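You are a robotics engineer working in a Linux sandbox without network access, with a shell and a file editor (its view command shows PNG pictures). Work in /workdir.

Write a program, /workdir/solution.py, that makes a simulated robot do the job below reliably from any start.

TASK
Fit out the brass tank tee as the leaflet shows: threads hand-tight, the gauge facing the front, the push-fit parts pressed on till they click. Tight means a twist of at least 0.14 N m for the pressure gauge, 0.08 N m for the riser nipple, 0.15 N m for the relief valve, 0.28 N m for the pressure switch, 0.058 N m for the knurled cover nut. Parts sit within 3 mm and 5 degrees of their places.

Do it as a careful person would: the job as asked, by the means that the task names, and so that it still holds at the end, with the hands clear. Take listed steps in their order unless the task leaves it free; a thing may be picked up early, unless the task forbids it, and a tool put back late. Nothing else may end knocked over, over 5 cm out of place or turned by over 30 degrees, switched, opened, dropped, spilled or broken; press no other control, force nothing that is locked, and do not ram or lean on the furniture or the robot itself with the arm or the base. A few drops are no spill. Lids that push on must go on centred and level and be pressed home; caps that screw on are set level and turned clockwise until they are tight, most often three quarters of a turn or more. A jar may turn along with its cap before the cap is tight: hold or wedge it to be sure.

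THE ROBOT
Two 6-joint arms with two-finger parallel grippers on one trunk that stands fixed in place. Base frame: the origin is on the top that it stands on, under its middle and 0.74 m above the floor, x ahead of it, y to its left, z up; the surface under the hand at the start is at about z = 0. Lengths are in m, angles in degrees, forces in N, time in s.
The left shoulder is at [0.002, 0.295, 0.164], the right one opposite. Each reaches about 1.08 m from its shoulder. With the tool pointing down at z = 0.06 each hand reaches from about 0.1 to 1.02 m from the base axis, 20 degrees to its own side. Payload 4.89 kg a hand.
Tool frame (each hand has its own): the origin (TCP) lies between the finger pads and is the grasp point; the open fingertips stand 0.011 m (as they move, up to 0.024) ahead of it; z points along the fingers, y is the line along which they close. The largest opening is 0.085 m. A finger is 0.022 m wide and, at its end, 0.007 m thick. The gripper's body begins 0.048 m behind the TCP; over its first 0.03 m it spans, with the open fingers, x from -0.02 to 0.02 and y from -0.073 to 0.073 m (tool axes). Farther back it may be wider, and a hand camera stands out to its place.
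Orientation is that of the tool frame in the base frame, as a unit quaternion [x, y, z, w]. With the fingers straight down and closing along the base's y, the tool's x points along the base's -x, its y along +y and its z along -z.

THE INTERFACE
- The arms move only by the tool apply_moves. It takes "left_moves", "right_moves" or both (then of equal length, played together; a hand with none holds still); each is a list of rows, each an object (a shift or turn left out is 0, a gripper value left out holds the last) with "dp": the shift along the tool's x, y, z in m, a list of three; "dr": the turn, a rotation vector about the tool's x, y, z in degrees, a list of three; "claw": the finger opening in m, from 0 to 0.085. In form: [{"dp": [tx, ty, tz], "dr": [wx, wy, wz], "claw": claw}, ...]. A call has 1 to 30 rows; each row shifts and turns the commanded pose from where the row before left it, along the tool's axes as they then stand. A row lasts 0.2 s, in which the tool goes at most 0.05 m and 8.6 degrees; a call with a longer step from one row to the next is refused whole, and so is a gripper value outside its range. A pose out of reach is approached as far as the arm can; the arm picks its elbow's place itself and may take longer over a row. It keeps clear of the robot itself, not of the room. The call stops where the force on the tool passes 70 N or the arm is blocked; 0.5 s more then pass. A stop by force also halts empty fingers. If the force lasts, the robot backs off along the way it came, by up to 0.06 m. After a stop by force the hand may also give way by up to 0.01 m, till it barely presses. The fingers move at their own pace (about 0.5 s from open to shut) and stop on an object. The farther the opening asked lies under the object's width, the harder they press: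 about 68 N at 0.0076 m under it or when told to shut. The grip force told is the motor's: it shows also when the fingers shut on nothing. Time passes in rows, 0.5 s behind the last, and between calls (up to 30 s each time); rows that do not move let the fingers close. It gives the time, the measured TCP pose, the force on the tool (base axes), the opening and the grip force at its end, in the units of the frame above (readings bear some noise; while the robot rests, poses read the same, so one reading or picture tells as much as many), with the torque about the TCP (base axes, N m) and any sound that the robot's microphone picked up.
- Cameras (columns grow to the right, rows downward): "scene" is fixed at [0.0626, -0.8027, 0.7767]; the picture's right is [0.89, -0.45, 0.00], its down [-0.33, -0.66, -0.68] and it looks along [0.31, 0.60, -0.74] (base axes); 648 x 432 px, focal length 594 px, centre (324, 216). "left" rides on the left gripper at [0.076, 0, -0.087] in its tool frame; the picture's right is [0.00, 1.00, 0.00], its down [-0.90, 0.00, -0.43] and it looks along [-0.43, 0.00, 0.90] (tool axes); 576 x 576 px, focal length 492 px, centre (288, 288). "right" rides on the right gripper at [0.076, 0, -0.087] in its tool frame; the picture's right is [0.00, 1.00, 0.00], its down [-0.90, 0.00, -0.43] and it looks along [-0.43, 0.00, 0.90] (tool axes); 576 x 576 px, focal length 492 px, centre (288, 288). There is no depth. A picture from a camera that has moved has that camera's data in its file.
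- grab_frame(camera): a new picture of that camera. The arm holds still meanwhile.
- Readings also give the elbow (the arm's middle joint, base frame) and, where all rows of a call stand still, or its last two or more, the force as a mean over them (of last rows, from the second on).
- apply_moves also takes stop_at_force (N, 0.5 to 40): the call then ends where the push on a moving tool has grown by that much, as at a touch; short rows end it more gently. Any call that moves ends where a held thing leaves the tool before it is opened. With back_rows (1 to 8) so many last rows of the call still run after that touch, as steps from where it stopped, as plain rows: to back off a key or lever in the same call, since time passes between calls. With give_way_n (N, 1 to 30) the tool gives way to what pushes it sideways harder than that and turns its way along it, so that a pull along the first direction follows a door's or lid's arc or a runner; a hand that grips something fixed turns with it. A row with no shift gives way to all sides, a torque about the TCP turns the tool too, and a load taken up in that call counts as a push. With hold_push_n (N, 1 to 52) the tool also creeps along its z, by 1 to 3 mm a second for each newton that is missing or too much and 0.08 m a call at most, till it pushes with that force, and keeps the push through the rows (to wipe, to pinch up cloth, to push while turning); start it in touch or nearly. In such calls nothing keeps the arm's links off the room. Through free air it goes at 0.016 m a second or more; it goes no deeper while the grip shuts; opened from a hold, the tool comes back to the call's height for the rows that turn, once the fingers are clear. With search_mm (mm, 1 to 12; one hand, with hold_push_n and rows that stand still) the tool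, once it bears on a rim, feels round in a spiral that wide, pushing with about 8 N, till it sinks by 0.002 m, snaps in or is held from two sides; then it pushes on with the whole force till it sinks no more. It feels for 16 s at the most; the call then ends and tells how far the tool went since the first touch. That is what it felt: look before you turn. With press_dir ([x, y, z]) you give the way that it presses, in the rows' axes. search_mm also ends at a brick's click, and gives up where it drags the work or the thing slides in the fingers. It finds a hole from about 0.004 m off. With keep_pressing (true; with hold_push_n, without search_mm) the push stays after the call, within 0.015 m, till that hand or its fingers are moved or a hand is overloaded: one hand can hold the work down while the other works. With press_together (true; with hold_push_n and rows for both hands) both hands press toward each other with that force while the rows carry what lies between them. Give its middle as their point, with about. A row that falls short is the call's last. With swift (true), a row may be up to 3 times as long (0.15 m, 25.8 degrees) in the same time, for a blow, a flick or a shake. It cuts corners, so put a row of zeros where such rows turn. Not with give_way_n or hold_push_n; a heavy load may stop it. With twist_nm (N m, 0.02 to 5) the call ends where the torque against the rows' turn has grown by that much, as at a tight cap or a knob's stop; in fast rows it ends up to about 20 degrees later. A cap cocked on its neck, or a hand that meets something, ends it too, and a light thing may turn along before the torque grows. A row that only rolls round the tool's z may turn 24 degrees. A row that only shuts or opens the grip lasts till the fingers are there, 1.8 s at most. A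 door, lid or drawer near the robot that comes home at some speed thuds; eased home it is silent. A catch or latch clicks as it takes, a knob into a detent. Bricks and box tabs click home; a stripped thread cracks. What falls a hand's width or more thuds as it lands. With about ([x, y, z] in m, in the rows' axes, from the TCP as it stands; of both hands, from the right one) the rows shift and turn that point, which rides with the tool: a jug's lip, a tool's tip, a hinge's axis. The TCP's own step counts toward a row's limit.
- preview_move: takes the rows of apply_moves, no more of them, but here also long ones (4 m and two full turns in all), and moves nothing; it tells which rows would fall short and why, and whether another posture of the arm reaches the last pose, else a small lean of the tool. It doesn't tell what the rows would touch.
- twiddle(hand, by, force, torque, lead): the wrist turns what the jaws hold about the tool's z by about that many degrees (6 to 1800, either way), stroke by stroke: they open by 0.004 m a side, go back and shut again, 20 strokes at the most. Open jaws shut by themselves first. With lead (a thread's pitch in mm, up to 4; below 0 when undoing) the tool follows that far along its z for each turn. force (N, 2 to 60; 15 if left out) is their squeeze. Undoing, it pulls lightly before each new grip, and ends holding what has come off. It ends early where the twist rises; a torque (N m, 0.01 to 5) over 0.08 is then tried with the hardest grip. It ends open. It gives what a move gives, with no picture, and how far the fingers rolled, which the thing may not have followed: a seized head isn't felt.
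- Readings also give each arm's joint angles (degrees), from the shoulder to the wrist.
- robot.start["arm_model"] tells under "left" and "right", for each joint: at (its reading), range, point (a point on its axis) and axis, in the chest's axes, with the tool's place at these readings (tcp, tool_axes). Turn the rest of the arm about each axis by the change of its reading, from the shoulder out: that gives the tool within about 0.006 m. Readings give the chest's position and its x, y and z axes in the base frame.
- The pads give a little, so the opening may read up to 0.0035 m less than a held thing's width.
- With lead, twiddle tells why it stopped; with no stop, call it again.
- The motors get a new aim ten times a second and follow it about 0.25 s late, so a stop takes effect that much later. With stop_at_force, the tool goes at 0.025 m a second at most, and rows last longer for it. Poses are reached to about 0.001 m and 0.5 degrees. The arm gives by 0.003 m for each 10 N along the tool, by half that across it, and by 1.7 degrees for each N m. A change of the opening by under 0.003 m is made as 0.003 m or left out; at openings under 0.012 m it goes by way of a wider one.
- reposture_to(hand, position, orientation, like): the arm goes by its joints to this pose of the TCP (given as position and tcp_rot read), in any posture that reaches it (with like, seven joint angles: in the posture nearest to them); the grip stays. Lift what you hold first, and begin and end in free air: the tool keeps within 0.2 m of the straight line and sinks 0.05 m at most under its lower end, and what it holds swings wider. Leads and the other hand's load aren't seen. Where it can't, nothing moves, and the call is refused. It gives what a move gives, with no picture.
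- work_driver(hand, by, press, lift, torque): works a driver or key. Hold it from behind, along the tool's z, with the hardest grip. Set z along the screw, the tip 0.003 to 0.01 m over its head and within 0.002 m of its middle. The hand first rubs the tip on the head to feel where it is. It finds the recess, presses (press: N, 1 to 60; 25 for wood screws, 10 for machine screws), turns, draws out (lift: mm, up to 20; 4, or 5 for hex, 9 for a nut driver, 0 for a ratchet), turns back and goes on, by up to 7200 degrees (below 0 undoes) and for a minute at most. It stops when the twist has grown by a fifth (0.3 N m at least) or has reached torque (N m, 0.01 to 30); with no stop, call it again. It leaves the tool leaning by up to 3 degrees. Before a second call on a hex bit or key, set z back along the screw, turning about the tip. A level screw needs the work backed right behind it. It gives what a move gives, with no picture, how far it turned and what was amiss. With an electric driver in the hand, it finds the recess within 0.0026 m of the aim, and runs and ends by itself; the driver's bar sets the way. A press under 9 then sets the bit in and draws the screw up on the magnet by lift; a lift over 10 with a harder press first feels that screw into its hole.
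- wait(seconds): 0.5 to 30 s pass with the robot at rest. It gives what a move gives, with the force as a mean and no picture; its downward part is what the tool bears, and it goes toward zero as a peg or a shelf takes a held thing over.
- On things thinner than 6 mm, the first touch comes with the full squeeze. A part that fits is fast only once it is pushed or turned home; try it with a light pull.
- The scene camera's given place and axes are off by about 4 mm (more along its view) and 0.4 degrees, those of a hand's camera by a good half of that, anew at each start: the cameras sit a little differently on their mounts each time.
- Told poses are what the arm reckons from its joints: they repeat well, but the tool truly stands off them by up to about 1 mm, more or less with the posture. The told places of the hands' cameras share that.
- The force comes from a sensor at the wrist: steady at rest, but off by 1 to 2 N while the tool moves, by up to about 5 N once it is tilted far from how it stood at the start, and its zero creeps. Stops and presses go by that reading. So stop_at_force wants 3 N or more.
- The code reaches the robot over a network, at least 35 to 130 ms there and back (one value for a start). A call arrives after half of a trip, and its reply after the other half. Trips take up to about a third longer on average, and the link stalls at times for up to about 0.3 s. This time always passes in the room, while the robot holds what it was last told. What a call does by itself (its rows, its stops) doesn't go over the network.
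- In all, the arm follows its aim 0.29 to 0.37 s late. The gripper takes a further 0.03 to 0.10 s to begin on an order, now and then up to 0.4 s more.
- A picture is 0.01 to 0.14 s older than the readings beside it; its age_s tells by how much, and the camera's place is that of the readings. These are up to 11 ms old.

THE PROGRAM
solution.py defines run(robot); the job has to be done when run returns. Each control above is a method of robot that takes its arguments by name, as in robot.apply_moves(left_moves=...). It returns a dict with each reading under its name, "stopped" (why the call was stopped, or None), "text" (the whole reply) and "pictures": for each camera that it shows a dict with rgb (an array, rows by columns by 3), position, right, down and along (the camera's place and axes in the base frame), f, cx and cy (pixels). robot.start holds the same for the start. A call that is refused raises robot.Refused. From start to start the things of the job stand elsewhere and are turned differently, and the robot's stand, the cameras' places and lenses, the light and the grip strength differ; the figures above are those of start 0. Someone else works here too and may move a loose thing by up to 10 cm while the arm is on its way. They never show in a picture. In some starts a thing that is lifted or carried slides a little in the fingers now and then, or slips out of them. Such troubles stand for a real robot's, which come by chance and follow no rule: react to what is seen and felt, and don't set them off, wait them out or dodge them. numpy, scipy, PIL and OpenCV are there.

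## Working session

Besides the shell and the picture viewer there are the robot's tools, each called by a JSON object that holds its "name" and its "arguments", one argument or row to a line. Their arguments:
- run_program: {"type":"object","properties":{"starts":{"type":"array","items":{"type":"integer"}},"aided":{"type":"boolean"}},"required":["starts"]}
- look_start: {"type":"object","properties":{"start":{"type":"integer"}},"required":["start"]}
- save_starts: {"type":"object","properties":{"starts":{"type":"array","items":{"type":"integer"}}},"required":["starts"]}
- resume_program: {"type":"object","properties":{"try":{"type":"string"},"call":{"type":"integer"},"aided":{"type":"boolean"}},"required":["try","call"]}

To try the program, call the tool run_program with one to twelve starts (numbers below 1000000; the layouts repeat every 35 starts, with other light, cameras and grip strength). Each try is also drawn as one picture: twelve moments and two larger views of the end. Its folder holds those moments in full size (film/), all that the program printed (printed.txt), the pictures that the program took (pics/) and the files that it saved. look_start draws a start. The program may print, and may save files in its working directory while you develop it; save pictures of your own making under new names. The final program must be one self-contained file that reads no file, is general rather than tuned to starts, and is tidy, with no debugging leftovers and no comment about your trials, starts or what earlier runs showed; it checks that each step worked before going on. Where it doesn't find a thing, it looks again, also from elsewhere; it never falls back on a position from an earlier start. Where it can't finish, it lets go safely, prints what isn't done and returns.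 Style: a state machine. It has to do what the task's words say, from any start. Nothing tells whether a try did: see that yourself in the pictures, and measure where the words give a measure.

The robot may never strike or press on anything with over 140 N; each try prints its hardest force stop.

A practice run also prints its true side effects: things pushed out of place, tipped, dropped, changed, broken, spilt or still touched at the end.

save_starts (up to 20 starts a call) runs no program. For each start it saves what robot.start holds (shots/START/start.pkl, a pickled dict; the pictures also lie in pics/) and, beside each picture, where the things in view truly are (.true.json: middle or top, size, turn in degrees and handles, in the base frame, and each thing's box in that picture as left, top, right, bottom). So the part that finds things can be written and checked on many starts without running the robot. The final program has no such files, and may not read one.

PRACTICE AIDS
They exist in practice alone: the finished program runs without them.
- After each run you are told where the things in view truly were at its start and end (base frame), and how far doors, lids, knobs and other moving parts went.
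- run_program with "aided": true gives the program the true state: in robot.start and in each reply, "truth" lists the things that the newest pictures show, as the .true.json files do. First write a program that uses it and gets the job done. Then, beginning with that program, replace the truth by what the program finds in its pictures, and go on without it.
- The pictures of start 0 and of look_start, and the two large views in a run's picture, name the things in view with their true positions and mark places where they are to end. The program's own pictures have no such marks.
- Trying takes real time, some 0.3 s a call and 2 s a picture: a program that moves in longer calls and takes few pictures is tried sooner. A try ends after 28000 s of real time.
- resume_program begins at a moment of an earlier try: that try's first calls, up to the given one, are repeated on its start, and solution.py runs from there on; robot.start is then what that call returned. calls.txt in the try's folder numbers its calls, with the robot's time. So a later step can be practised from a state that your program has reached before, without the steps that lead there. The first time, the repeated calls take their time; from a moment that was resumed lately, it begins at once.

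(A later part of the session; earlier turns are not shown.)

```bash
cd /workdir; cat src/d_motion.py
```

```text
# ---------------------------------------------------------------- moving

# Kept clear at all times: the bench top, the walls, the shelf, the post, the scene camera and the arms' feet.
ROOM = [
    block('wood', 4000, 4000, (-100, 0)), block('wood', (750, 1500), 4000, 4000), block('wood', 4000, (780, 1500), 4000),
    block('wood', (590, 1500), 4000, (545, 1500)), drum('dark', 110, (0, 90), at=(-10, 0, 0)), block('dark', (-100, 74), 56, (88, 110)),
    *Shape([drum('dark', 46, (0, 750))]).placed(shift(0.01, 0, 0.1) @ turn(Y, -14)), block('dark', (0, 120), (-870, -740), (710, 840)),
    *(drum('dark', 152, (0, 45), at=(60, y, 0)) for y in (-420, 420))]
# Kept clear until the leaflet and the racks have been found.
UNSEEN = {'leaflet': block('grey', (370, 900), 1100, (0, 280)), 'left rack': block('wood', (200, 600), (0, 350), (0, 112)),
          'right rack': block('wood', (200, 600), (-600, -250), (0, 120))}
PARKING = np.array([(pan, lean, slope - lean, slope, 0, roll) for roll, slope, lean, pan in product(
    (0, 110, -110), (85, 60, 35), (-20, -40, 8), (35, 50, 20, 70, 5, 95, 125, -15, 150, -35))], float)
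APPROACH = 0.085  # the straight run of a hand to and from a part
ARMS_GAP, SHOULDER_GAP, LINK_GAP, TRAVEL_GAP, CLOSE_GAP = 0.028, 0.018, 0.008, 0.014, 0.0015


@dataclass(eq=False)
class Thing:
    """Something on the bench."""
    name: str
    shape: Shape
    pose: np.ndarray = None  # where it was last known to stand; kept clear till it is found elsewhere
    sure: bool = False       # whether it is known to be there still
    hold: np.ndarray = None  # its pose in the tool frame while it is held
    fell: np.ndarray = None  # where it left the fingers; it may then lie any way up
    seen: object = None      # the picture in which it was found

    @property
    def skin(self):
        return apply(self.pose, self.shape.skin(self.shape.size / 8)[0])


class Hand:
    """One arm with its gripper and camera. It keeps track of the commanded pose."""

    def __init__(self, cell, name):
        self.cell, self.name = cell, name
        self.arm = Arm(cell.robot.start['arm_model'][name], np.array(cell.robot.start['chest position']))
        self.pose = self.measured
        self.load = None
        self.mount = np.eye(4)  # how its camera truly sits, against how it is told to
        self.clicked = False

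    def reading(self, key):
        return self.cell.reply[f'{self.name}_{key}']

    @property
    def measured(self):
        pose = shift(*self.reading('position'))
        pose[:3, :3] = Rotation.from_quat(self.reading('tcp_rot')).as_matrix()
        return pose

    @property
    def joints(self):
        return self.arm.joints(self.reading('joint angles'))

    @property
    def opening(self):
        return min(self.reading('grip_width'), 0.085)

    @property
    def other(self):
        return next(hand for hand in self.cell.hands if hand is not self)

    def balls(self, joints, opening=None, hold=None):
        """Centres and radii of the balls of links, gripper and load, in this order."""
        tool = gripper_balls(self.opening if opening is None else opening)
        if hold is not None:
            shape, pose = hold
            points = apply(pose, shape.skin(0.012)[0])
            tool = np.r_[tool, np.c_[points, np.full(len(points), 0.003)]]
        poses, links = self.arm.forward(joints)
        carried = tool[:, :3] @ poses[:, :3, :3].transpose(0, 2, 1) + poses[:, None, :3, 3]
        return np.concatenate([links, carried], axis=1), np.r_[self.arm.radii, tool[:, 3]]

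    def room(self, joints, gap, opening=None, hold=None, without=(), alone=False, arms_gap=ARMS_GAP):
        """Spare clearance beyond the shoulder at each row of joints. With alone, the other arm is taken to make way."""
        joints = np.atleast_2d(joints)
        if len(joints) > 32:
            return np.concatenate([self.room(rows, gap, opening, hold, without, alone, arms_gap) for rows in np.array_split(joints, 2)])
        spare = np.full(len(joints), -1.0)
        valid = ~np.isnan(joints).any(1)
        if not valid.any():
            return spare
        centres, radii = self.balls(joints[valid], opening, hold)
        link = np.r_[self.arm.link, np.full(len(radii) - len(self.arm.link), 8)]
        padded = radii + np.where(link < 8, LINK_GAP, gap)
        moving, outer, inner = link > 0, link >= 5, link <= 2
        # From other things the forearm needs a wider berth, also beyond the wrist.
        berth = np.r_[(padded + 0.024 * (link == 4))[link > 1], 0.05]
        overhang = np.einsum('k,nkj->nj', [-0.23, 1.23], centres[:, link == 4][:, [0, -1]])
        things = self.cell.obstacles(*without).distances(np.concatenate([centres[:, link > 1], overhang[:, None]], axis=1).reshape(-1, 3))
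        gaps = [things.min(0).reshape(len(centres), -1) - berth, self.arm.reach(joints[valid, None]) - 0.11]
        others, other_radii = self.other.balls(self.other.joints)
        count = (self.other.arm.link == 0).sum() if alone else len(other_radii)
        pairs = [(moving, radii + arms_gap, others[:, :count], other_radii[:count]), (outer, padded + 0.012, centres[:, inner], radii[inner]),
                 (link == 8, padded + 0.01, centres[:, link == 4], radii[link == 4])]
        for mine, my_radii, theirs, their_radii in pairs:
            apart = np.linalg.norm(centres[:, mine, None] - theirs[:, None], axis=3)
            gaps.append((apart - their_radii).min(2) - my_radii[mine])
        spare[valid] = np.concatenate(gaps, axis=1).min(1)
        return spare

    def can_pan(self, joints):
        """Whether the shoulder housing clears everything on the way round to these joints."""
        links = self.arm.forward(np.linspace(self.joints, joints, 30))[1][:, self.arm.link == 1]
        spare = self.cell.obstacles().distances(links.reshape(-1, 3)).min(0).reshape(30, -1).min(1)
        return spare.min() >= min(Arm.LINKS[1][0] + SHOULDER_GAP, spare[0] - 0.001)

    def send(self, rows, **options):
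        reply = self.cell.call('apply_moves', **{f'{self.name}_moves': rows}, **options)
        stopped = reply['stopped'] or ''
        self.clicked |= 'heard: snap' in reply['text']
        self.cell.jolted |= not options and ('blocked' in stopped or 'passed its limit' in stopped)
        if self.load and ('left the tool' in stopped or self.opening < 0.004):
            thing, self.load, self.pose = self.load, None, self.measured
            thing.sure, thing.hold, thing.fell = False, None, self.pose[:3, 3]
            self.cell.jolted |= self.cell.over_tee(thing.fell)
            raise Setback(f'the {thing.name} slipped out of the fingers')
        return reply['stopped']

    def follow(self, poses, **options):
        """Run through poses, one a row. Returns why it was stopped, or None."""
        for first in range(0, len(poses), 28):
            rows = []
            for pose in poses[first:first + 28]:
                step = inverse(self.pose) @ pose
                rows.append({'dp': step[:3, 3].tolist(), 'dr': rotation_vector(step).tolist()})
                self.pose = pose
            stopped = self.send(rows + [{}] * (not options), **options)
            error = deviation(self.pose, self.measured)
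            astray = np.linalg.norm(error[:3]) > 0.003 or np.linalg.norm(error[3:]) > 1.5
            if astray and 'out of reach' in self.cell.reply['text']:
                stopped = stopped or 'out of reach'
            if stopped or 'hold_push_n' in options:
                self.pose = self.measured
            elif not options:
                self.pose = self.pose @ nudge(error * (1.0 if astray else 0.3))
            if stopped:
                return stopped
        return None

    def line(self, pose, stride=0.03, sweep=6.0, **options):
        return self.follow(between(self.pose, pose, stride, sweep), **options)

    def grip(self, opening):
        self.send([{'claw': float(np.clip(opening, 0, 0.085))}])

    def swing(self, *stations):
        """Rows of joints through the stations, spaced to suit the rows of a move."""
        path = []
        for start, end in zip(stations, stations[1:]):
            if np.abs(end - start).max() < 0.2:
                continue
            poses = self.arm.forward(np.linspace(start, end, 13))[0]
            stride = np.linalg.norm(np.diff(poses[:, :3, 3], axis=0), axis=1).max()
            sweep = Rotation.from_matrix(poses[:-1, :3, :3].transpose(0, 2, 1) @ poses[1:, :3, :3]).magnitude().max()
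            count = int(12 * max(stride / 0.035, np.degrees(sweep) / 7.5)) + 1
            path.append(np.linspace(start, end, count + 1)[1:])
        return path

    def raised(self, joints, height):
        pose = self.arm.forward(joints)[0][0]
        lifted = self.arm.solve(shift(z=max(0.0, height - pose[2, 3])) @ pose)[0]
        return joints if np.isnan(lifted).any() else lifted

    def route(self, goal, **leeway):
        """Legs of a free way to the goal joints: direct, over the top, or where detours grown from both ends meet."""
        ends, hold = np.array([self.joints, goal]), self.load and (self.load.shape, self.load.hold)
        at_ends = self.room(ends, TRAVEL_GAP, hold=hold, **leeway) - 0.001
        if at_ends[1] < -0.03 or not self.can_pan(goal):
            return None

        def free(*stations):
            path = np.concatenate([stations[:1], *self.swing(*stations)])
            least = np.minimum(0, (at_ends + 0.0005 * np.abs(path[:, None] - ends).max(2)).min(1))
            return (self.room(path, TRAVEL_GAP, hold=hold, **leeway) >= least).all() and all(map(self.can_pan, stations))

        trees, dice = [[[end]] for end in ends], self.cell.dice
        for height in (0.0, 0.2, 0.28, 0.36, 0.44):
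            out, back = ([end, self.raised(end, height)] for end in ends)
            if free(*out, *back[::-1]):
                return self.swing(*out, *back[::-1])
            for tree, branch in zip(trees, (out, back)):
                tree += [branch] * bool(free(*branch))
        for side in (0, 1) * 150:
            branch = trees[side][dice.integers(len(trees[side]))]
            step = dice.normal(size=6) * [20, 15, 18, 12, 8, 30]
            branch = [*branch, np.clip(branch[-1] + step + np.eye(6)[3] * step[1:3].sum(), *JOINT_RANGE)]
            if free(*branch[-2:]):
                trees[side].append(branch)
                meeting = min(trees[1 - side], key=lambda other: np.linalg.norm((other[-1] - branch[-1])[:3]))
                if free(branch[-1], meeting[-1]):
                    return self.swing(*(meeting + branch[::-1] if side else branch + meeting[::-1]))
        return None

    @property
    def parking(self):
        places = PARKING * [-self.arm.side, 1, 1, 1, 1, 1]
        return places[self.room(places, TRAVEL_GAP) > 0]

    def unfold(self):
        """Bring an arm that stands in another posture into the elbow-up one."""
        for joints in islice(filter(self.can_pan, self.parking), 30):
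            if self.arm.reach(self.joints) > 0.06 and self.joints[2] > 3 and abs(self.joints[4]) < 88:
                return
            pose = self.arm.forward(joints)[0][0]
            with suppress(Setback):
                self.cell.call('reposture_to', hand=self.name, position=pose[:3, 3].tolist(), like=self.arm.reading(joints).tolist(),
                               orientation=Rotation.from_matrix(pose[:3, :3]).as_quat().tolist())
                self.pose = self.measured

    def park(self, places=None):
        for goal in islice(filter(self.can_pan, self.parking if places is None else places), 8):
            legs = self.route(goal)
            if legs is not None:
                return self.run(legs)

    def make_way(self, spots, radii):
        """Park this arm clear of the balls that the other one needs."""
        def spare(joints):
            centres, own = self.balls(joints)
            apart, nearest = KDTree(spots).query(centres, 6)
            return ((apart - radii[nearest]).min(2) - own)[:, (self.arm.link == 0).sum():].min(1)

        now = spare(self.joints)[0]
        if now < 0.05:
            places = self.parking
            gains = np.minimum(spare(places), 0.08) - now - np.linspace(0.002, 0.012, len(places))
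            self.park(places[np.argsort(-gains)[:(gains > 0).sum()]])

    def run(self, legs):
        for leg in legs:
            poses = self.arm.forward(leg)[0]
            stopped = self.follow(np.r_[between(self.pose, poses[0], 0.045, 8.0), poses[1:]])
            if not stopped and np.linalg.norm(self.pose[:3, 3] - poses[-1, :3, 3]) > 0.003:
                stopped = self.line(poses[-1])
            if stopped:
                self.unfold()
                raise Setback(f'the {self.name} arm did not get there: {stopped}')

    def travel(self, pose, then=(), sight=np.empty((0, 3))):
        """Go to a pose through free air, once the other arm is clear of it, of the poses in then and of a line of sight."""
        joints = self.arm.solve(np.array([pose, *then]))
        if np.isnan(joints[0]).any():
            raise Setback(f'out of reach of the {self.name} arm')
        for arms_gap in (ARMS_GAP, ARMS_GAP / 2):
            legs = self.route(joints[0], alone=True)
            if legs is None:
                break
            centres, radii = self.balls(np.concatenate([joints[~np.isnan(joints[:, 0])], *(leg[::2] for leg in legs)]))
            self.other.make_way(np.r_[centres.reshape(-1, 3), sight], np.r_[np.tile(radii, len(centres)), np.zeros(len(sight))])
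            crowded = self.room(joints, -1, arms_gap=arms_gap) < np.minimum(self.room(joints, -1, alone=True), 0)
            legs = None if crowded.any() else self.route(joints[0], arms_gap=arms_gap)
            if legs is not None:
                return self.run(legs)
            self.park()
        raise Setback(f'no free way for the {self.name} arm')

    def withdraw(self):
        """Draw the hand back along its fingers, as far as the arm reaches."""
        poses = between(self.pose, self.pose @ shift(z=-APPROACH), 0.015, 1)
        self.follow(poses[~np.isnan(self.arm.solve(poses)[:, 0])])


class Cell:
    """The robot, its latest readings and what is known of the bench."""

    def __init__(self, robot):
        self.robot, self.reply = robot, robot.start
        self.dice = np.random.default_rng(0)
        self.things = {name: Thing(name, shape) for name, shape in SHAPES.items()}
        self.hands = [Hand(self, 'left'), Hand(self, 'right')]
        self.jolted = False  # whether something may have knocked the fitted parts
        self.bad_spots = []  # where a part could not be set down or taken up

    def call(self, tool, **arguments):
        try:
            self.reply = {**self.reply, **getattr(self.robot, tool)(**arguments)}
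        except self.robot.Refused as refusal:
            raise Setback(f'{tool} was refused: {refusal}') from None
        return self.reply

    def scenery(self, *without):
        """All that is known to stand on the bench."""
        known = [t for t in self.things.values() if t.pose is not None and t.hold is None and t not in without]
        return Shape(ROOM + [solid for thing in known for solid in thing.shape.placed(thing.pose)])

    def over_tee(self, point):
        return (np.abs(apply(inverse(self.things['tee'].pose), point)[:2]) < (0.15, 0.27)).all()

    def obstacles(self, *without):
        unseen = [solid for name, solid in UNSEEN.items() if self.things[name].pose is None]
        return Shape(self.scenery(*without).solids + unseen)
```

```bash
cd /workdir; cat src/e_vision.py; cat dev/spy.py dev/drop.py dev/wrong.py dev/short.py lg.sh
```

```text
# ---------------------------------------------------------------- seeing

# Spans of lightness, blueness and redness, as logarithms relative to the bench's wood.
TINTS = {
    'brass': ((-2.2, 0.3), (-2.0, -0.3), (-0.2, 0.55)),
    'grey': ((-1.4, 0.6), (0.14, 0.6), (-0.3, 0.0)),
    'dark': ((-4.0, -0.7), (0.05, 0.7), (-0.35, 0.08)),
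    'drab': ((-4.0, 0.6), (0.12, 0.7), (-0.35, 0.03)),
    'blue': ((-3.0, 0.1), (0.52, 2.0), (-1.0, 0.05)),
    'red': ((-2.2, 0.1), (-0.7, 0.3), (0.55, 1.5)),
}
COOL = {'grey', 'dark', 'drab'}
# How far a fit may be expected to move a pose: along x, y, z in m and about them in degrees.
UPRIGHT = (0.01, 0.01, 0.0001, 0.05, 0.05, 15)
TIPPED = (0.01, 0.01, 0.001, 6, 6, 15)
FALLEN = (0.01, 0.01, 0.003, 8, 8, 15)
SEATED = (0.0015, 0.0015, 0.0001, 0.05, 0.05, 8)
GRIPPED = (0.002, 0.0003, 0.0007, 0.1, 0.1, 0.1)
SLID = (0.003, 0.0003, 0.006, 0.1, 0.1, 0.1)
SWUNG = (0.005, 0.0003, 0.006, 0.5, 8, 0.3)
ROLLED = (0.0005, 0.0005, 0.0005, 0.3, 0.3, 8)
MOUNTING = (0.002, 0.002, 0.004, 0.3, 0.3, 0.3)
LABEL = np.array([(x, y, 0) for x, y in product(np.linspace(-0.0095, 0.0095, 39), repeat=2) if np.hypot(x, y) < 0.0096])
HINT, AGREED, SURE = 0.27, 0.34, 0.42  # likenesses: worth a closer look; found from three sides; found from one
CLEAR = 0.54  # so much of an outline on edges is believed whatever its colours


def sample(image, pixels):
    flat = np.asarray(pixels, np.float32).reshape(-1, 2)
    rows = np.resize(flat, (-(-len(flat) // 1024), 1024, 2))
    values = cv2.remap(image, rows, None, cv2.INTER_LINEAR, borderMode=cv2.BORDER_REPLICATE)
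    return values.reshape(-1, *image.shape[2:])[:len(flat)].reshape(pixels.shape[:-1] + image.shape[2:])


class View:
    """What a hand's camera can see while its arm has the given joints."""

    def __init__(self, hand, joints):
        lens = hand.cell.robot.start['pictures'][hand.name]
        self.focal, self.centre = lens['f'], np.array([lens['cx'], lens['cy']]) - 0.5
        self.hand, self.told = hand, hand.arm.forward(joints)[0][0] @ CAMERA_MOUNT
        self.balls, self.radii = hand.balls(joints)

    @property
    def pose(self):
        return self.told @ self.hand.mount

    @property
    def eye(self):
        return self.pose[:3, 3]

    def project(self, points):
        local = (points - self.eye) @ self.pose[:3, :3]
        return local[..., :2] / np.maximum(local[..., 2:], 1e-3) * self.focal + self.centre

    def frames(self, pixels):
        return (np.abs(pixels - self.centre) < self.centre - 4).all(-1)

    def shows(self, points, others, margin=-0.0004):
        """Whether points lie in the picture, hidden neither by the robot nor by other things."""
        balls, radii, rays = self.balls[0] - self.eye, self.radii + 0.0015, points - self.eye
        along = unit(rays) @ balls.T
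        inside = radii ** 2 - (balls ** 2).sum(1) + along ** 2
        enter = along - np.sqrt(np.abs(inside))
        hidden = (inside > 0) & (enter > 0.02) & (enter < np.linalg.norm(rays, axis=1)[:, None])
        return self.frames(self.project(points)) & ~hidden.any(1) & others.in_sight(self.eye, points, -margin)


class Picture(View):
    """A picture from a hand's camera as the robot stands now."""

    def __init__(self, hand, data=None):
        super().__init__(hand, hand.joints)
        data = data or hand.cell.call('grab_frame', camera=hand.name)['pictures'][hand.name]
        self.image = cv2.GaussianBlur(data['rgb'].astype(np.float32), (0, 0), 0.6)
        self.told = shift(*data['position'])
        self.told[:3, :3] = Rotation.from_matrix(np.c_[data['right'], data['down'], data['along']]).as_matrix()
        balls, radii = hand.other.balls(hand.other.joints)
        self.balls, self.radii = np.concatenate([self.balls, balls], axis=1), np.r_[self.radii, radii]

    @property
    @lru_cache(6)
    def tints(self):
        """For each colour, how well each pixel fits it, from 0 to 1. Glare passes for brass."""
        smooth = cv2.GaussianBlur(self.image, (0, 0), 0.8)
        red, green, blue = np.log(smooth + 8).transpose(2, 0, 1)
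        traits = np.stack([(red + green) / 2, blue - (red + green) / 2, red - green], axis=2)
        wood = traits[(np.abs(traits[..., 1:] - [-0.38, 0.17]) < [0.2, 0.15]).all(2)]
        if len(wood):
            traits -= np.median(wood[wood[:, 0] >= np.median(wood[:, 0])], axis=0)
        traits[..., 1] += np.interp(traits[..., 0], (-2.0, -0.5, 0.0, 0.3), (0.25, 0, 0, -0.35)) * (traits[..., 1] < 0.05)
        maps = {}
        for name, spans in TINTS.items():
            low, high = np.float32(spans).T
            maps[name] = np.clip(0.5 + (np.minimum(traits - low, high - traits) / np.float32([0.4, 0.16, 0.1])).min(2), 0, 1)
        glare = np.clip(np.maximum((smooth[..., 0] - 234) / 18, (traits[..., 0] - 0.18) / 0.12), 0, 0.8)
        maps['brass'] = cv2.morphologyEx(np.maximum(maps['brass'], glare), cv2.MORPH_CLOSE, np.ones((3, 3)))
        return maps

    def spots(self, colour, height, spacing):
        """Grid points at a height on which the picture shows a colour."""
        pixels = 2.0 * np.argwhere(self.tints[colour][::2, ::2] > 0.7)[:, ::-1]
        rays = np.c_[(pixels - self.centre) / self.focal, np.ones(len(pixels))] @ self.pose[:3, :3].T
        rays = rays[unit(rays)[:, 2] < -0.25]
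        points = self.eye + rays * (height - self.eye[2]) / rays[:, 2:]
        return np.unique(np.round(points * [1, 1, 0] / spacing), axis=0) * spacing + height * Z

    def colouring(self, shape, poses, others=None):
        """How well the colours agree with a shape at each pose, up to 1; its colour all around it counts against it."""
        total, weight = np.zeros(len(poses)), np.full(len(poses), 1e-9)
        views = np.einsum('nji,nj->ni', poses[:, :3, :3], self.eye - poses[:, :3, 3]) - shape.middle
        bearing = (views @ BEARINGS.T).argmax(1)
        for colour in shape.looks.keys() & TINTS.keys():
            points, normals, showing = shape.looks[colour]
            # Upright faces mirror the bench, which spoils a cool colour.
            facing = showing[bearing] * (np.clip(poses[:, 2, :3] @ normals.T, 0.15, 1) if colour in ('grey', 'drab', 'blue') else 1)
            placed = points @ poses[:, :3, :3].transpose(0, 2, 1) + poses[:, None, :3, 3]
            pixels = self.project(placed)
            shown = self.frames(pixels) if others is None else self.shows(placed.reshape(-1, 3), others).reshape(facing.shape)
            damping = np.sqrt(facing.sum(1) + 2)
            total += (facing * shown * (2 * sample(self.tints[colour], pixels) - 1)).sum(1) / damping
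            weight += (facing * np.where(shown, 1, 0.5)).sum(1) / damping
        centres = poses[:, :3, :3] @ shape.middle + poses[:, :3, 3]
        ring = self.project(centres[:, None] + 0.7 * shape.size * RING[::4, :2] @ self.pose[:3, :2].T)
        return total / weight - 0.6 * (sample(self.tints[shape.colour], ring) * self.frames(ring)).mean(1)

    def outline(self, shape, pose, others):
        """The points and directions of a shape's edges that the picture shows."""
        distance = np.linalg.norm(apply(pose, shape.middle) - self.eye)
        points, ways = shape.outline(apply(inverse(pose), self.eye), max(3 * distance / self.focal, shape.size / 120))
        points, ways = apply(pose, points), ways @ pose[:3, :3].T
        shown = self.shows(points, others)
        return points[shown], ways[shown]

    def edges(self, points, ways, reach):
        """For each point of an outline: its normal in the picture, the offset to a real edge, and that edge's contrast."""
        pixels = self.project(points)
        along = unit(self.project(points + 1e-4 * ways) - pixels)
        normals = along[:, ::-1] * [1, -1]
        offsets = np.arange(-reach - 1.5, reach + 1.6, 0.5)
        line = pixels[:, None] + normals[:, None] * offsets[:, None]
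        profile = sum(sample(self.image, line + k * along[:, None]) for k in (-1, 0, 1)) / 3
        slope = np.linalg.norm(profile[:, 4:] - profile[:, :-4], axis=2)
        before, here, after, offsets = slope[:, :-2], slope[:, 1:-1], slope[:, 2:], offsets[3:-3]
        contrast = here / (profile[:, 3:-3].mean(2) + 25) * ((here > before) & (here >= after))
        best = np.arange(len(points)), (np.sqrt(contrast) * np.exp(-(offsets / reach) ** 2)).argmax(1)
        finer = 0.25 * (before - after)[best] / np.minimum((before - 2 * here + after)[best], -1e-6)
        return normals, offsets[best[1]] + np.clip(finer, -0.25, 0.25), contrast[best]

    def leverage(self, points, normals, frame):
        """Pixels that outline points move along their normals for a unit of each of a frame's six freedoms."""
        moved = [apply(frame @ nudge(step) @ inverse(frame), points) for step in 1e-4 * np.eye(6)]
        return ((self.project(np.array(moved)) - self.project(points)) * normals).sum(2).T / 1e-4

    def support(self, shape, pose, others):
        """The share of a shape's outline on which the picture has an edge."""
        points, ways = self.outline(shape, pose, others)
        if len(points) < 12:
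            return 0.0
        _, offsets, contrast = self.edges(points, ways, 4)
        return np.mean(np.exp(-(offsets / 1.5) ** 2) * np.clip(contrast / 0.15, 0, 1))

    def likeness(self, shape, pose, others):
        """How surely the picture shows a shape at a pose, from 0 to 1: by edges and colours, or by very clear edges alone."""
        support, colouring = self.support(shape, pose, others), self.colouring(shape, pose[None], others)[0]
        return support * max(np.sqrt(max(colouring + 0.25, 0) / 1.25), 0.55 * support)

    def confirms(self, shape, pose, others):
        """Whether a shape shows where it is expected, even if in shade or glare."""
        return self.likeness(shape, pose, others) > HINT or self.support(shape, pose, others) > SURE


def fit(shape, pose, pictures, others, spread, slack, axes=np.eye(4), calibrate=False):
    """Move a shape, by up to about slack, till its outline lies on edges; with calibrate, the camera's mount too."""
    frame = shift(*apply(pose, shape.middle) - axes[:3, 3]) @ axes
    hand, state, fitted = pictures[0].hand, np.zeros(12), pose
    stiffness = np.diag(1 / np.r_[spread, MOUNTING if calibrate else np.full(6, 1e-9)] ** 2)
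    state[6:] = calibrate * deviation(np.eye(4), hand.mount)
    widest = slack * pictures[0].focal / np.linalg.norm(frame[:3, 3] - pictures[0].eye)
    for reach in np.geomspace(max(widest, 4), 2.5, 6):
        rows, offsets, weights = [], [], []
        for picture in pictures:
            points, ways = picture.outline(shape, fitted, others)
            if len(points):
                normals, offset, contrast = picture.edges(points, ways, reach)
                rows.append(np.c_[picture.leverage(points, normals, frame), -picture.leverage(points, normals, picture.pose)])
                offsets.append(offset)
                weights.append(np.clip(contrast / 0.25, 0, 1) * min(1, 60 / len(points)))
        if not rows:
            break
        rows, offsets, weights, step = np.concatenate(rows), np.concatenate(offsets), np.concatenate(weights), np.zeros(12)
        for _ in range(6):
            weighted = rows.T * weights / (1 + ((offsets - rows @ step) / (0.3 * reach)) ** 2) ** 2
            step = np.linalg.solve(weighted @ rows + stiffness, weighted @ offsets - stiffness @ state)
        state += step
        fitted = frame @ nudge(state[:6]) @ inverse(frame) @ pose
        if calibrate:
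            hand.mount = nudge(state[6:])
    return fitted @ turn(Z, -deviation(pose, fitted)[5]) if shape.plain else fitted


def refit(shape, pose, picture, others, spread, slack, axes=np.eye(4)):
    """The better of a narrow and a wide fit."""
    fits = [fit(shape, pose, [picture], others, spread, reach, axes) for reach in (slack / 4, slack)]
    return max(fits, key=lambda fitted: picture.likeness(shape, fitted, others))


def fit_heading(shape, pose, picture, others, spread, reach):
    """A pose turned about its own axis, by up to about reach, to where it fits best."""
    fits = [fit(shape, pose @ turn(Z, yaw), [picture], others, spread, 0.003) for yaw in range(-reach, reach + 1, 10)]
    return max(fits, key=lambda fitted: picture.support(shape, fitted, others) + picture.likeness(shape, fitted, others)
               - 0.15 * abs(deviation(pose, fitted)[5]) / reach)


def fit_label(shape, pose, picture, others):
    """An upright pose turned till the pale writing on its top runs as it should; as it was if none shows."""
    blue = sample(picture.image[..., 2], picture.project(apply(pose, LABEL + shape.corners[:, 2].max() * Z)))
    ink = np.clip(np.interp(blue, np.percentile(blue, (60, 96)), (-0.25, 0.75)), 1e-6, 1)
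    elongations = []
    for _ in range(2):
        (thin, long), axes = np.linalg.eigh(np.cov(LABEL[:, :2].T, aweights=ink))
        across = LABEL[:, :2] @ axes[:, 0]
        ink = np.where(np.abs(across - np.average(across, weights=ink)) < 0.003, ink, 1e-6)
        elongations.append(np.sqrt(long / thin))
    if elongations[0] < 2.3:
        return pose
    ahead = pose @ turn(Z, wrap(np.degrees(np.arctan2(axes[1, 0], axes[0, 0])) - 0.7, 180))
    either = [ahead, ahead @ turn(Z, 180)]
    return either[np.argmax([picture.support(shape, way, others) + picture.likeness(shape, way, others) for way in either] - np.array([0, 0.06]))]


def fit_in_hand(shape, hold, picture, others):
    """The pose of a held part: as it was gripped, a little slid, or, if neither shows, slid far or swung between the pads."""
    tool = picture.hand.measured

    def attempt(sunk, swing, spread, slack, handicap):
        start = tool @ shift(z=sunk) @ turn(Y, swing) @ hold
        pose = refit(shape, start, picture, others, spread, slack, tool)
        return picture.likeness(shape, pose, others) - handicap, picture.support(shape, pose, others), pose

    fits = [attempt(0, 0, GRIPPED, 0.003, 0), attempt(0.007, 0, SLID, 0.008, 0.06), *(attempt(sunk, 0, SWUNG, 0.008, 0.08) for sunk in (0, 0.007))]
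    if max(fits, key=itemgetter(0))[1] < 0.46:
        fits += [attempt(sunk, swing, SWUNG, 0.006, 0.1 + 0.003 * abs(swing))
                 for sunk, swing in product((-0.004, 0.003, 0.01, 0.016), range(-30, 31, 15))]
    return max(fits, key=itemgetter(0))[2]


def spun(shape, pose, picture, others, spread):
    """A sided shape turned about its axis, and end for end if it lies, to where it fits best."""
    middle = shift(z=shape.middle[2])
    ends = [np.eye(4)] + [middle @ turn(X, 180) @ inverse(middle)] * int(abs(pose[2, 2]) < 0.3)
    poses = np.array([pose @ end @ turn(Z, yaw) for end in ends for yaw in range(0, 360, 6)])
    lowest = (poses[:, 2, :3] @ shape.corners.T).min(1) + poses[:, 2, 3]
    best = (picture.colouring(shape, poses) - (lowest < -0.004)).argmax()
    return max(pose, fit(shape, poses[best], [picture], others, spread, 0.003), key=lambda p: picture.likeness(shape, p, others))


def guesses(shape, rests, yaws, picture, others, allowed):
    """Rough poses at which the colours of a picture agree with a shape in one of its rests."""
    spacing, anchor = min(shape.size / 9, 0.015), shape.looks[shape.colour][0].mean(0)
    alike = Shape(ROOM[1:2] + [s for s in others.solids if s.colour == shape.colour or {s.colour, shape.colour} <= COOL])
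    poses = []
    for rest in rests:
        spots = picture.spots(shape.colour, apply(rest, anchor)[2], spacing)
        ground = spots * [1, 1, 0] + apply(rest, shape.corners)[:, 2].min() * Z
        spots = spots[allowed(spots) & (others.distances(ground).min(0) < 0.002)]
        behind = picture.eye + (spots - picture.eye) * picture.eye[2] / (picture.eye[2] - spots[:, 2:])
        spots = spots[picture.shows(spots, others, 0.004) & picture.shows(behind, alike, 0.004)]
        for yaw in (0,) if shape.plain and abs(rest[2, 2]) > 0.99 else yaws:
            turned = turn(Z, yaw) @ rest
            poses.append(np.tile(turned, (len(spots), 1, 1)))
            poses[-1][:, :3, 3] += spots - apply(turned, anchor)
    poses = np.concatenate(poses)
    if not len(poses):
        return []
    scores = np.concatenate([picture.colouring(shape, poses[k:k + 2000]) for k in range(0, len(poses), 2000)])
    centres, rough = poses[:, :3, :3] @ anchor + poses[:, :3, 3], []
    for count in (6, 2, 2, 2, 2):
        if scores.max() < -0.15:
            break
        here = np.flatnonzero(np.linalg.norm(centres - centres[scores.argmax()], axis=1) < min(shape.size, 0.1) / 2)
        here = here[np.argsort(-scores[here])]
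        firsts = np.sort(np.unique(poses[here, 2, :3].round(2), axis=0, return_index=True)[1])
        rough += list(poses[here[firsts[:count]]])
        scores[here] = -1
    for index, pose in enumerate(rough):
        for scale in (1, 1, 0.5, 0.3):
            centre, steps = shift(*apply(pose, anchor)), scale * NEIGHBOURS * [spacing / 2, spacing / 2, 0.4 * (yaws[1] - yaws[0])]
            near = np.array([shift(x, y) @ centre @ turn(Z, yaw) @ inverse(centre) @ pose for x, y, yaw in steps])
            rough[index] = pose = near[picture.colouring(shape, near).argmax()]
    return rough


def sightings(shape, poses, picture, others):
    """Rough poses fitted to the edges of a picture: (likeness, pose), the best first."""
    found = []
    for pose in poses:
        spread = UPRIGHT if abs(pose[2, 2]) > 0.99 else TIPPED
        pose = refit(shape, pose, picture, others, spread, min(shape.size / 6, 0.022))
        found.append(spun(shape, pose, picture, others, spread) if shape.sided else pose)
    return ranked(shape, found, [picture], others)


def agreed(shape, poses, pictures, others):
    """Poses, and those that lie also end for end, fitted to pictures from several sides at once."""
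    middles = [shift(*apply(pose, shape.corners).mean(0)) for pose in poses]
    turned = [middle @ turn(Z, 180) @ inverse(middle) @ pose for middle, pose in zip(middles, poses) if abs(pose[2, 2]) < 0.5]
    return ranked(shape, [fit(shape, pose, pictures, others, FALLEN, 0.006) for pose in (*poses, *turned)], pictures, others)


def ranked(shape, poses, pictures, others):
    """(Likeness, pose) for those of the poses that are distinct and not inside another thing, the best first."""
    found, skin = [], shape.skin(shape.size / 12)[0]
    for pose in poses:
        distinct = all(np.abs(apply(pose - other, skin)).max() > 0.001 for _, other in found)
        sunk = (others.distances(apply(pose, skin)).min(0) < -0.0055).mean()
        if distinct and sunk < (0.35 if pose[2, 2] > 0.99 else 0.1):  # an upright part may stand in a hole
            shares = np.array([picture.shows(apply(pose, skin), others).mean() for picture in pictures])
            found.append((np.mean([picture.likeness(shape, pose, others) for picture in pictures] * np.minimum(shares / 0.5, 1)), pose))
    return sorted(found, key=lambda sighting: -sighting[0])


# ================================================================ development logging (not part of the final program)
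import pickle, time
np.set_printoptions(precision=4, suppress=True, linewidth=200)
LOG = open('log.txt', 'w'); T0 = time.time(); KNOWN = {}; PICS = []; JOB = []; SAID = set()
TRUE = {'pressure gauge':'gauge','riser nipple':'nipple','relief valve':'relief','pressure switch':'switch','switch cover':'cover','knurled cover nut':'nut',
        'push-fit ball valve':'valve','blue pipe stub':'pipe','push-fit end cap':'cap','leaflet':'leaflet'}
def say(*a):
    LOG.write(' '.join(str(x) for x in a) + '\n'); LOG.flush()
def tr(k):
    t = KNOWN.get(k); return f"true {t['centre']} y{wrap(t['yaw'] + 90):.0f} t{t['tilt']} z{t['foot_top_z'][0]}" if t else ''
def ps(p):
    return None if p is None else f"{(p[:3, 3] * 1000).round(1)} y{heading(p):.1f} up{p[2, :3].round(2)}"
def wrapped(owner, name):
    def deco(f):
        old = owner[name] if isinstance(owner, dict) else getattr(owner, name)
        new = lambda *a, **k: f(old, *a, **k)
        new.__name__ = name
        owner.__setitem__(name, new) if isinstance(owner, dict) else setattr(owner, name, new)
    return deco
G = globals()
@wrapped(Cell, 'call')
def _(old, cell, tool, **k):
    r = old(cell, tool, **k)
    for t in r.get('truth') or []:
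        if t['name'] in TRUE: KNOWN[TRUE[t['name']]] = t
    if tool == 'reposture_to': say('    reposture', k['hand'], r['stopped'], r[k['hand'] + '_joint angles'])
    if tool == 'apply_moves':
        h = 'left' if 'left_moves' in k else 'right'; o = {a: b for a, b in k.items() if not a.endswith('moves')}
        extra = [l for l in r['text'].split('\n') if l.startswith(('heard', 'stops so', 'the left tool', 'the right tool'))]
        if 'out of reach' in r['text'] or 'blocked' in (r['stopped'] or ''): say('    !!', [l for l in r['text'].split('\n') if 'out of reach' in l or 'blocked' in l], r['left_joint angles'], r['right_joint angles'], r[h+'_grip_width'])
        extra = [l for l in extra if l not in SAID or l.startswith('heard')]; SAID.update(extra)
        o.pop('press_dir', None)
        if 'twist_nm' in o: o['twist_nm'] = round(o['twist_nm'], 2)
        if 'search_mm' in o: o = {'search': o['hold_push_n']}; extra = [l for l in r['text'].split('\n') if 'left_' not in l and 'right_' not in l and not l.startswith(('t:', 'chest', 'stops so', 'stopped'))]
        if r['stopped'] or extra or 'search' in o or 'hold_push_n' in o or 'twist_nm' in o:
            say('    .', h[0], o, f"p{r[h+'_position']} r{r[h+'_joint angles'][6]} F{r[h+'_ft_force']} M{r[h+'_moment'][2]} w{r[h+'_grip_width']}", (r['stopped'] or '').split('hand): ')[-1][:40], extra or '')
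    return r
@wrapped(Picture, '__init__')
def _(old, self, hand, data=None):
    cell = hand.cell
    data = data or cell.call('grab_frame', camera=hand.name)['pictures'][hand.name]
    old(self, hand, data); self.n = len(PICS); job = JOB[0] if JOB else None
    PICS.append(dict(hand=hand.name, pic={**data, 'rgb': cv2.imencode('.jpg', data['rgb'][..., ::-1], [cv2.IMWRITE_JPEG_QUALITY, 97, cv2.IMWRITE_JPEG_SAMPLING_FACTOR, cv2.IMWRITE_JPEG_SAMPLING_FACTOR_444])[1]},
                     reply={k: v for k, v in cell.reply.items() if k not in ('pictures', 'arm_model', 'text')}, mounts=[h.mount for h in cell.hands], known=dict(KNOWN),
                     things={k: (t.pose, t.hold) for k, t in cell.things.items()}, state=job and (job.now, job.steps and job.step.part)))
@wrapped(G, 'sightings')
def _(old, shape, poses, picture, *a):
    t = time.time(); r = old(shape, poses, picture, *a)
    name = next((k for k, s in SHAPES.items() if s is shape), 'rack')
    if r and r[0][0] > 0.15: say('    see', name, picture.n, [f'{l:.2f} {(p[:2, 3] * 1000).round().astype(int)}' for l, p in r[:3] if l > 0.15], f'{time.time() - t:.1f}s')
    return r
@wrapped(G, 'refit')
def _(old, shape, pose, picture, others, spread, slack, axes=np.eye(4)):
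    p = old(shape, pose, picture, others, spread, slack, axes)
    if JOB[0].now not in ('look_around', 'find'):
        d = deviation(shift(*pose[:3, 3] - axes[:3, 3]) @ axes, p @ inverse(pose) @ shift(*pose[:3, 3] - axes[:3, 3]) @ axes)
        say('    fit', picture.n, f'L{picture.likeness(shape, p, others):.2f} s{picture.support(shape, p, others):.2f}', (d[:3] * 1000).round(1), d[3:].round(1), ps(p), tr(JOB[0].step.part))
    return p
@wrapped(G, 'fit_heading')
def _(old, shape, pose, picture, others, spread, reach):
    p = old(shape, pose, picture, others, spread, reach); say('    heading', picture.n, f's{picture.support(shape, p, others):.2f}', ps(p), tr(JOB[0].step.part)); return p
@wrapped(G, 'fit_in_hand')
def _(old, shape, hold, picture, others):
    JOB[0].now = 'find'; p = old(shape, hold, picture, others); JOB[0].now = 'carry'; d = deviation(np.eye(4), inverse(picture.hand.measured) @ p @ inverse(hold))
    say('    inhand', picture.n, f'L{picture.likeness(shape, p, others):.2f} s{picture.support(shape, p, others):.2f}', (d[:3] * 1000).round(1), d[3:].round(1), ps(p), tr(JOB[0].step.part)); return p
@wrapped(G, 'locate')
def _(old, cell, thing, *a, **k):
    r = old(cell, thing, *a, **k); say('  located' if r else '  NOT FOUND', thing.name, r and thing.seen.n, ps(thing.pose), tr(thing.name)); return r
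@wrapped(G, 'calibrate')
def _(old, hand):
    r = old(hand); d = deviation(np.eye(4), hand.mount); say('  calibrated', hand.name, (d[:3] * 1000).round(1), d[3:].round(2), ps(r)); return r
@wrapped(G, "fit_label")
def _(old, shape, pose, picture, others):
    p = old(shape, pose, picture, others); say("    label", picture.n, f"{heading(pose):.1f} ->", ps(p), tr("relief")); return p
for name in [n for n, f in vars(Job).items() if callable(f) and f.__code__.co_argcount == 1 and n not in ('run', 'lower', 'go_on', 'front_view')]:
    @wrapped(Job, name)
    def _(old, job, name=name):
        if name == 'pick': say('  plan', job.plan.final, 'grip', ps(job.plan.grip), 'goal', ps(job.plan.goal))
        job.now = name; say(name, job.steps and job.step.part, job.plan and job.hand.name, f"t={job.cell.reply['t']:.0f} real={time.time() - T0:.0f}",
                            f'lag{job.lag:.1f} h{job.height * 1000:.1f} w{job.hand.opening:.4f}' if job.plan and job.steps and job.thing.hold is not None else '')
        try: return old(job)
        except Setback as e: say('SETBACK', name, e, job.plan and f'w{job.hand.opening}', job.steps and tr(job.step.part)); raise
def run(robot):
    job = Job(robot); job.now = 'start'; JOB.append(job)
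    try: job.run()
    finally:
        say('END', {k: tr(k) for k in KNOWN})
        pickle.dump(dict(start={k: v for k, v in robot.start.items()}, pics=PICS), open('pics.pkl', 'wb'))

# practice drops: each part is let go once on its way; the job then goes on as usual
LIMIT = 9000; DROPPED = set(); RNG = []; OPEN = []; WHICH = None
@wrapped(Cell, 'call')
def _(old, cell, tool, **k):
    if time.time() - T0 > LIMIT: say('TIME IS UP'); raise TimeoutError
    if OPEN and tool == 'apply_moves':
        rows = k.get('left_moves') or k['right_moves']; rows[max(0, len(rows) - 4)]['claw'] = OPEN.pop()
    return old(cell, tool, **k)
@wrapped(Hand, 'run')
def _(old, hand, legs):
    if hand.load and hand.load.name not in DROPPED and legs and (WHICH is None or hand.load.name in WHICH):
        RNG[:] = RNG or [np.random.default_rng(int(hand.cell.robot.start['pictures']['left']['rgb'].sum()))]
        DROPPED.add(hand.load.name); cut = RNG[0].integers(1, sum(map(len, legs)) + 1); part = []
        for leg in legs:
            if cut > 0: part.append(leg[:cut]); cut -= len(leg)
        tail = part[-1][-8:]; part[-1] = part[-1][:-8]
        old(hand, [p for p in part if len(p)])
        load, hand.load = hand.load, None; OPEN.append(min(0.085, hand.opening + 0.012)); old(hand, [tail]); say('DROP', load.name, ps(hand.pose))
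        hand.cell.call('wait', seconds=1); hand.load = load; hand.grip(0)
        return
    return old(hand, legs)
@wrapped(G, 'agreed')
def _(old, shape, poses, pictures, others):
    t = time.time(); r = old(shape, poses, pictures, others)
    say('    agreed', [p.n for p in pictures], [f'{l:.2f} {ps(p)}' for l, p in r[:2]], f'{time.time() - t:.1f}s'); return r

# practice: first fittings are put on askew
DONE = set()
for name in ('start_thread', 'slide_on'):
    @wrapped(Job, name)
    def _(old, job):
        if job.step.part in WRONG and job.step.part not in DONE:
            DONE.add(job.step.part); goal = job.plan.goal; job.plan.goal = goal @ turn(Z, WRONG[job.step.part])
            job.hand.line(shift(z=0.05) @ job.plan.goal @ inverse(job.thing.hold), 0.01)
            try: return old(job)
            finally: job.plan.goal = goal
        return old(job)
@wrapped(Job, 'release')
def _(old, job):
    if job.step.part in LOOSEN and job.step not in job.fitted:
        job.turn_part(-22, 2, 1.0); job.let_go(job.plan.goal); job.hand.line(shift(z=0.075) @ job.hand.pose, 0.02); job.fitted.append(job.step)
        return job.go_on
    if job.step.part == 'switch' and job.step not in job.fitted: job.cell.jolted = bool(LOOSEN)
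    return old(job)
WRONG, LOOSEN = {}, ()
run0 = run
def run(robot):
    global WRONG, LOOSEN
    if abs(robot.start['right_position'][1] + 0.7853) < 0.0003: WRONG = {'gauge': 10, 'relief': -10, 'valve': 12}
    elif abs(robot.start['right_position'][1] + 0.2405) < 0.0003: WRONG, LOOSEN = {'switch': -8, 'valve': -12}, ('gauge', 'relief')
    run0(robot)
LIMIT = 5500
@wrapped(Cell, 'call')
def _(old, cell, tool, **k):
    if time.time() - T0 > LIMIT: say('TIME IS UP'); raise TimeoutError
    return old(cell, tool, **k)
#!/bin/bash
# lg.sh RUN FROM_PATTERN LINES
sed -n "/$2/,\$p" /workdir/runs/$1/log.txt | grep -v "^    see" | head -${3:-40} | sed -E "s/the force on the tool changed by as much ?/STOPF/; s/the torque grew by the amount asked; the ?/STOPT/; s/\{'stop_at_force': ([0-9]+)\}/f\1/; s/\{'twist_nm': ([0-9.]+)\}/t\1/; s/, /,/g; s/ +/ /g; s/up\[ ?-?0\. -?0\. 1\. ?\]//; s/the (left|right) tool went since the first touch//; s/'//g" | cut -c1-${4:-200}
```

```bash
cd /workdir; cp -r src dev/src_v056; for f in src/*.py; do awk -v f=$(basename $f | cut -c1) 'length>120{n++} END{print f, n}' $f; done; python3 -c "import black" 2>&1; python3 -c "import pyflakes" 2>&1; cat /tmp/ps.out
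```

```text
a 2
b 16
c 7
d 11
e 17
f 21
g 11
h 15
Traceback (most recent call last):
  File "<string>", line 1, in <module>
    import black
ModuleNotFoundError: No module named 'black'
Traceback (most recent call last):
  File "<string>", line 1, in <module>
    import pyflakes
ModuleNotFoundError: No module named 'pyflakes'
```

```bash
cd /workdir; for f in src/*.py; do awk -v f=$(basename $f | cut -c1) 'length>120{print f ":" NR " " length}' $f; done | tr '\n' ';' ; cat dev/ed.py
```

```text
a:26 149;a:241 122;b:20 123;b:27 131;b:28 137;b:33 143;b:36 125;b:44 128;b:47 121;b:50 142;b:52 128;b:54 142;b:58 123;b:108 125;b:112 163;b:114 160;b:117 141;b:118 131;c:20 127;c:21 130;c:26 122;c:63 135;c:84 137;c:100 123;c:101 124;d:7 121;d:8 136;d:9 135;d:12 123;d:83 136;d:95 138;d:99 142;d:180 121;d:212 133;d:246 124;d:255 128;e:93 122;e:97 125;e:118 132;e:121 126;e:138 123;e:166 126;e:188 126;e:193 123;e:231 146;e:235 126;e:243 147;e:257 129;e:263 121;e:290 131;e:309 126;e:310 125;e:321 136;f:11 127;f:31 137;f:33 146;f:40 126;f:50 136;f:54 126;f:56 125;f:68 138;f:71 138;f:74 144;f:77 138;f:82 122;f:83 123;f:87 126;f:100 128;f:108 147;f:121 133;f:125 127;f:133 130;f:140 124;f:150 121;g:13 133;g:15 122;g:21 134;g:24 131;g:49 122;g:67 142;g:94 140;g:138 135;g:154 133;g:160 122;g:180 137;h:96 126;h:105 128;h:122 139;h:166 122;h:179 135;h:215 129;h:228 124;h:244 122;h:310 125;h:322 122;h:342 127;h:355 128;h:387 128;h:391 133;h:398 127;def sub(f,a,b,n=1):
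    f='/workdir/'+(f if '/' in f else __import__('glob').glob(f'/workdir/src/{f}_*.py')[0][9:])
    s=open(f).read(); assert s.count(a)>=1,(f,a[:80]); open(f,'w').write(s.replace(a,b) if n==0 else s.replace(a,b,n))
```

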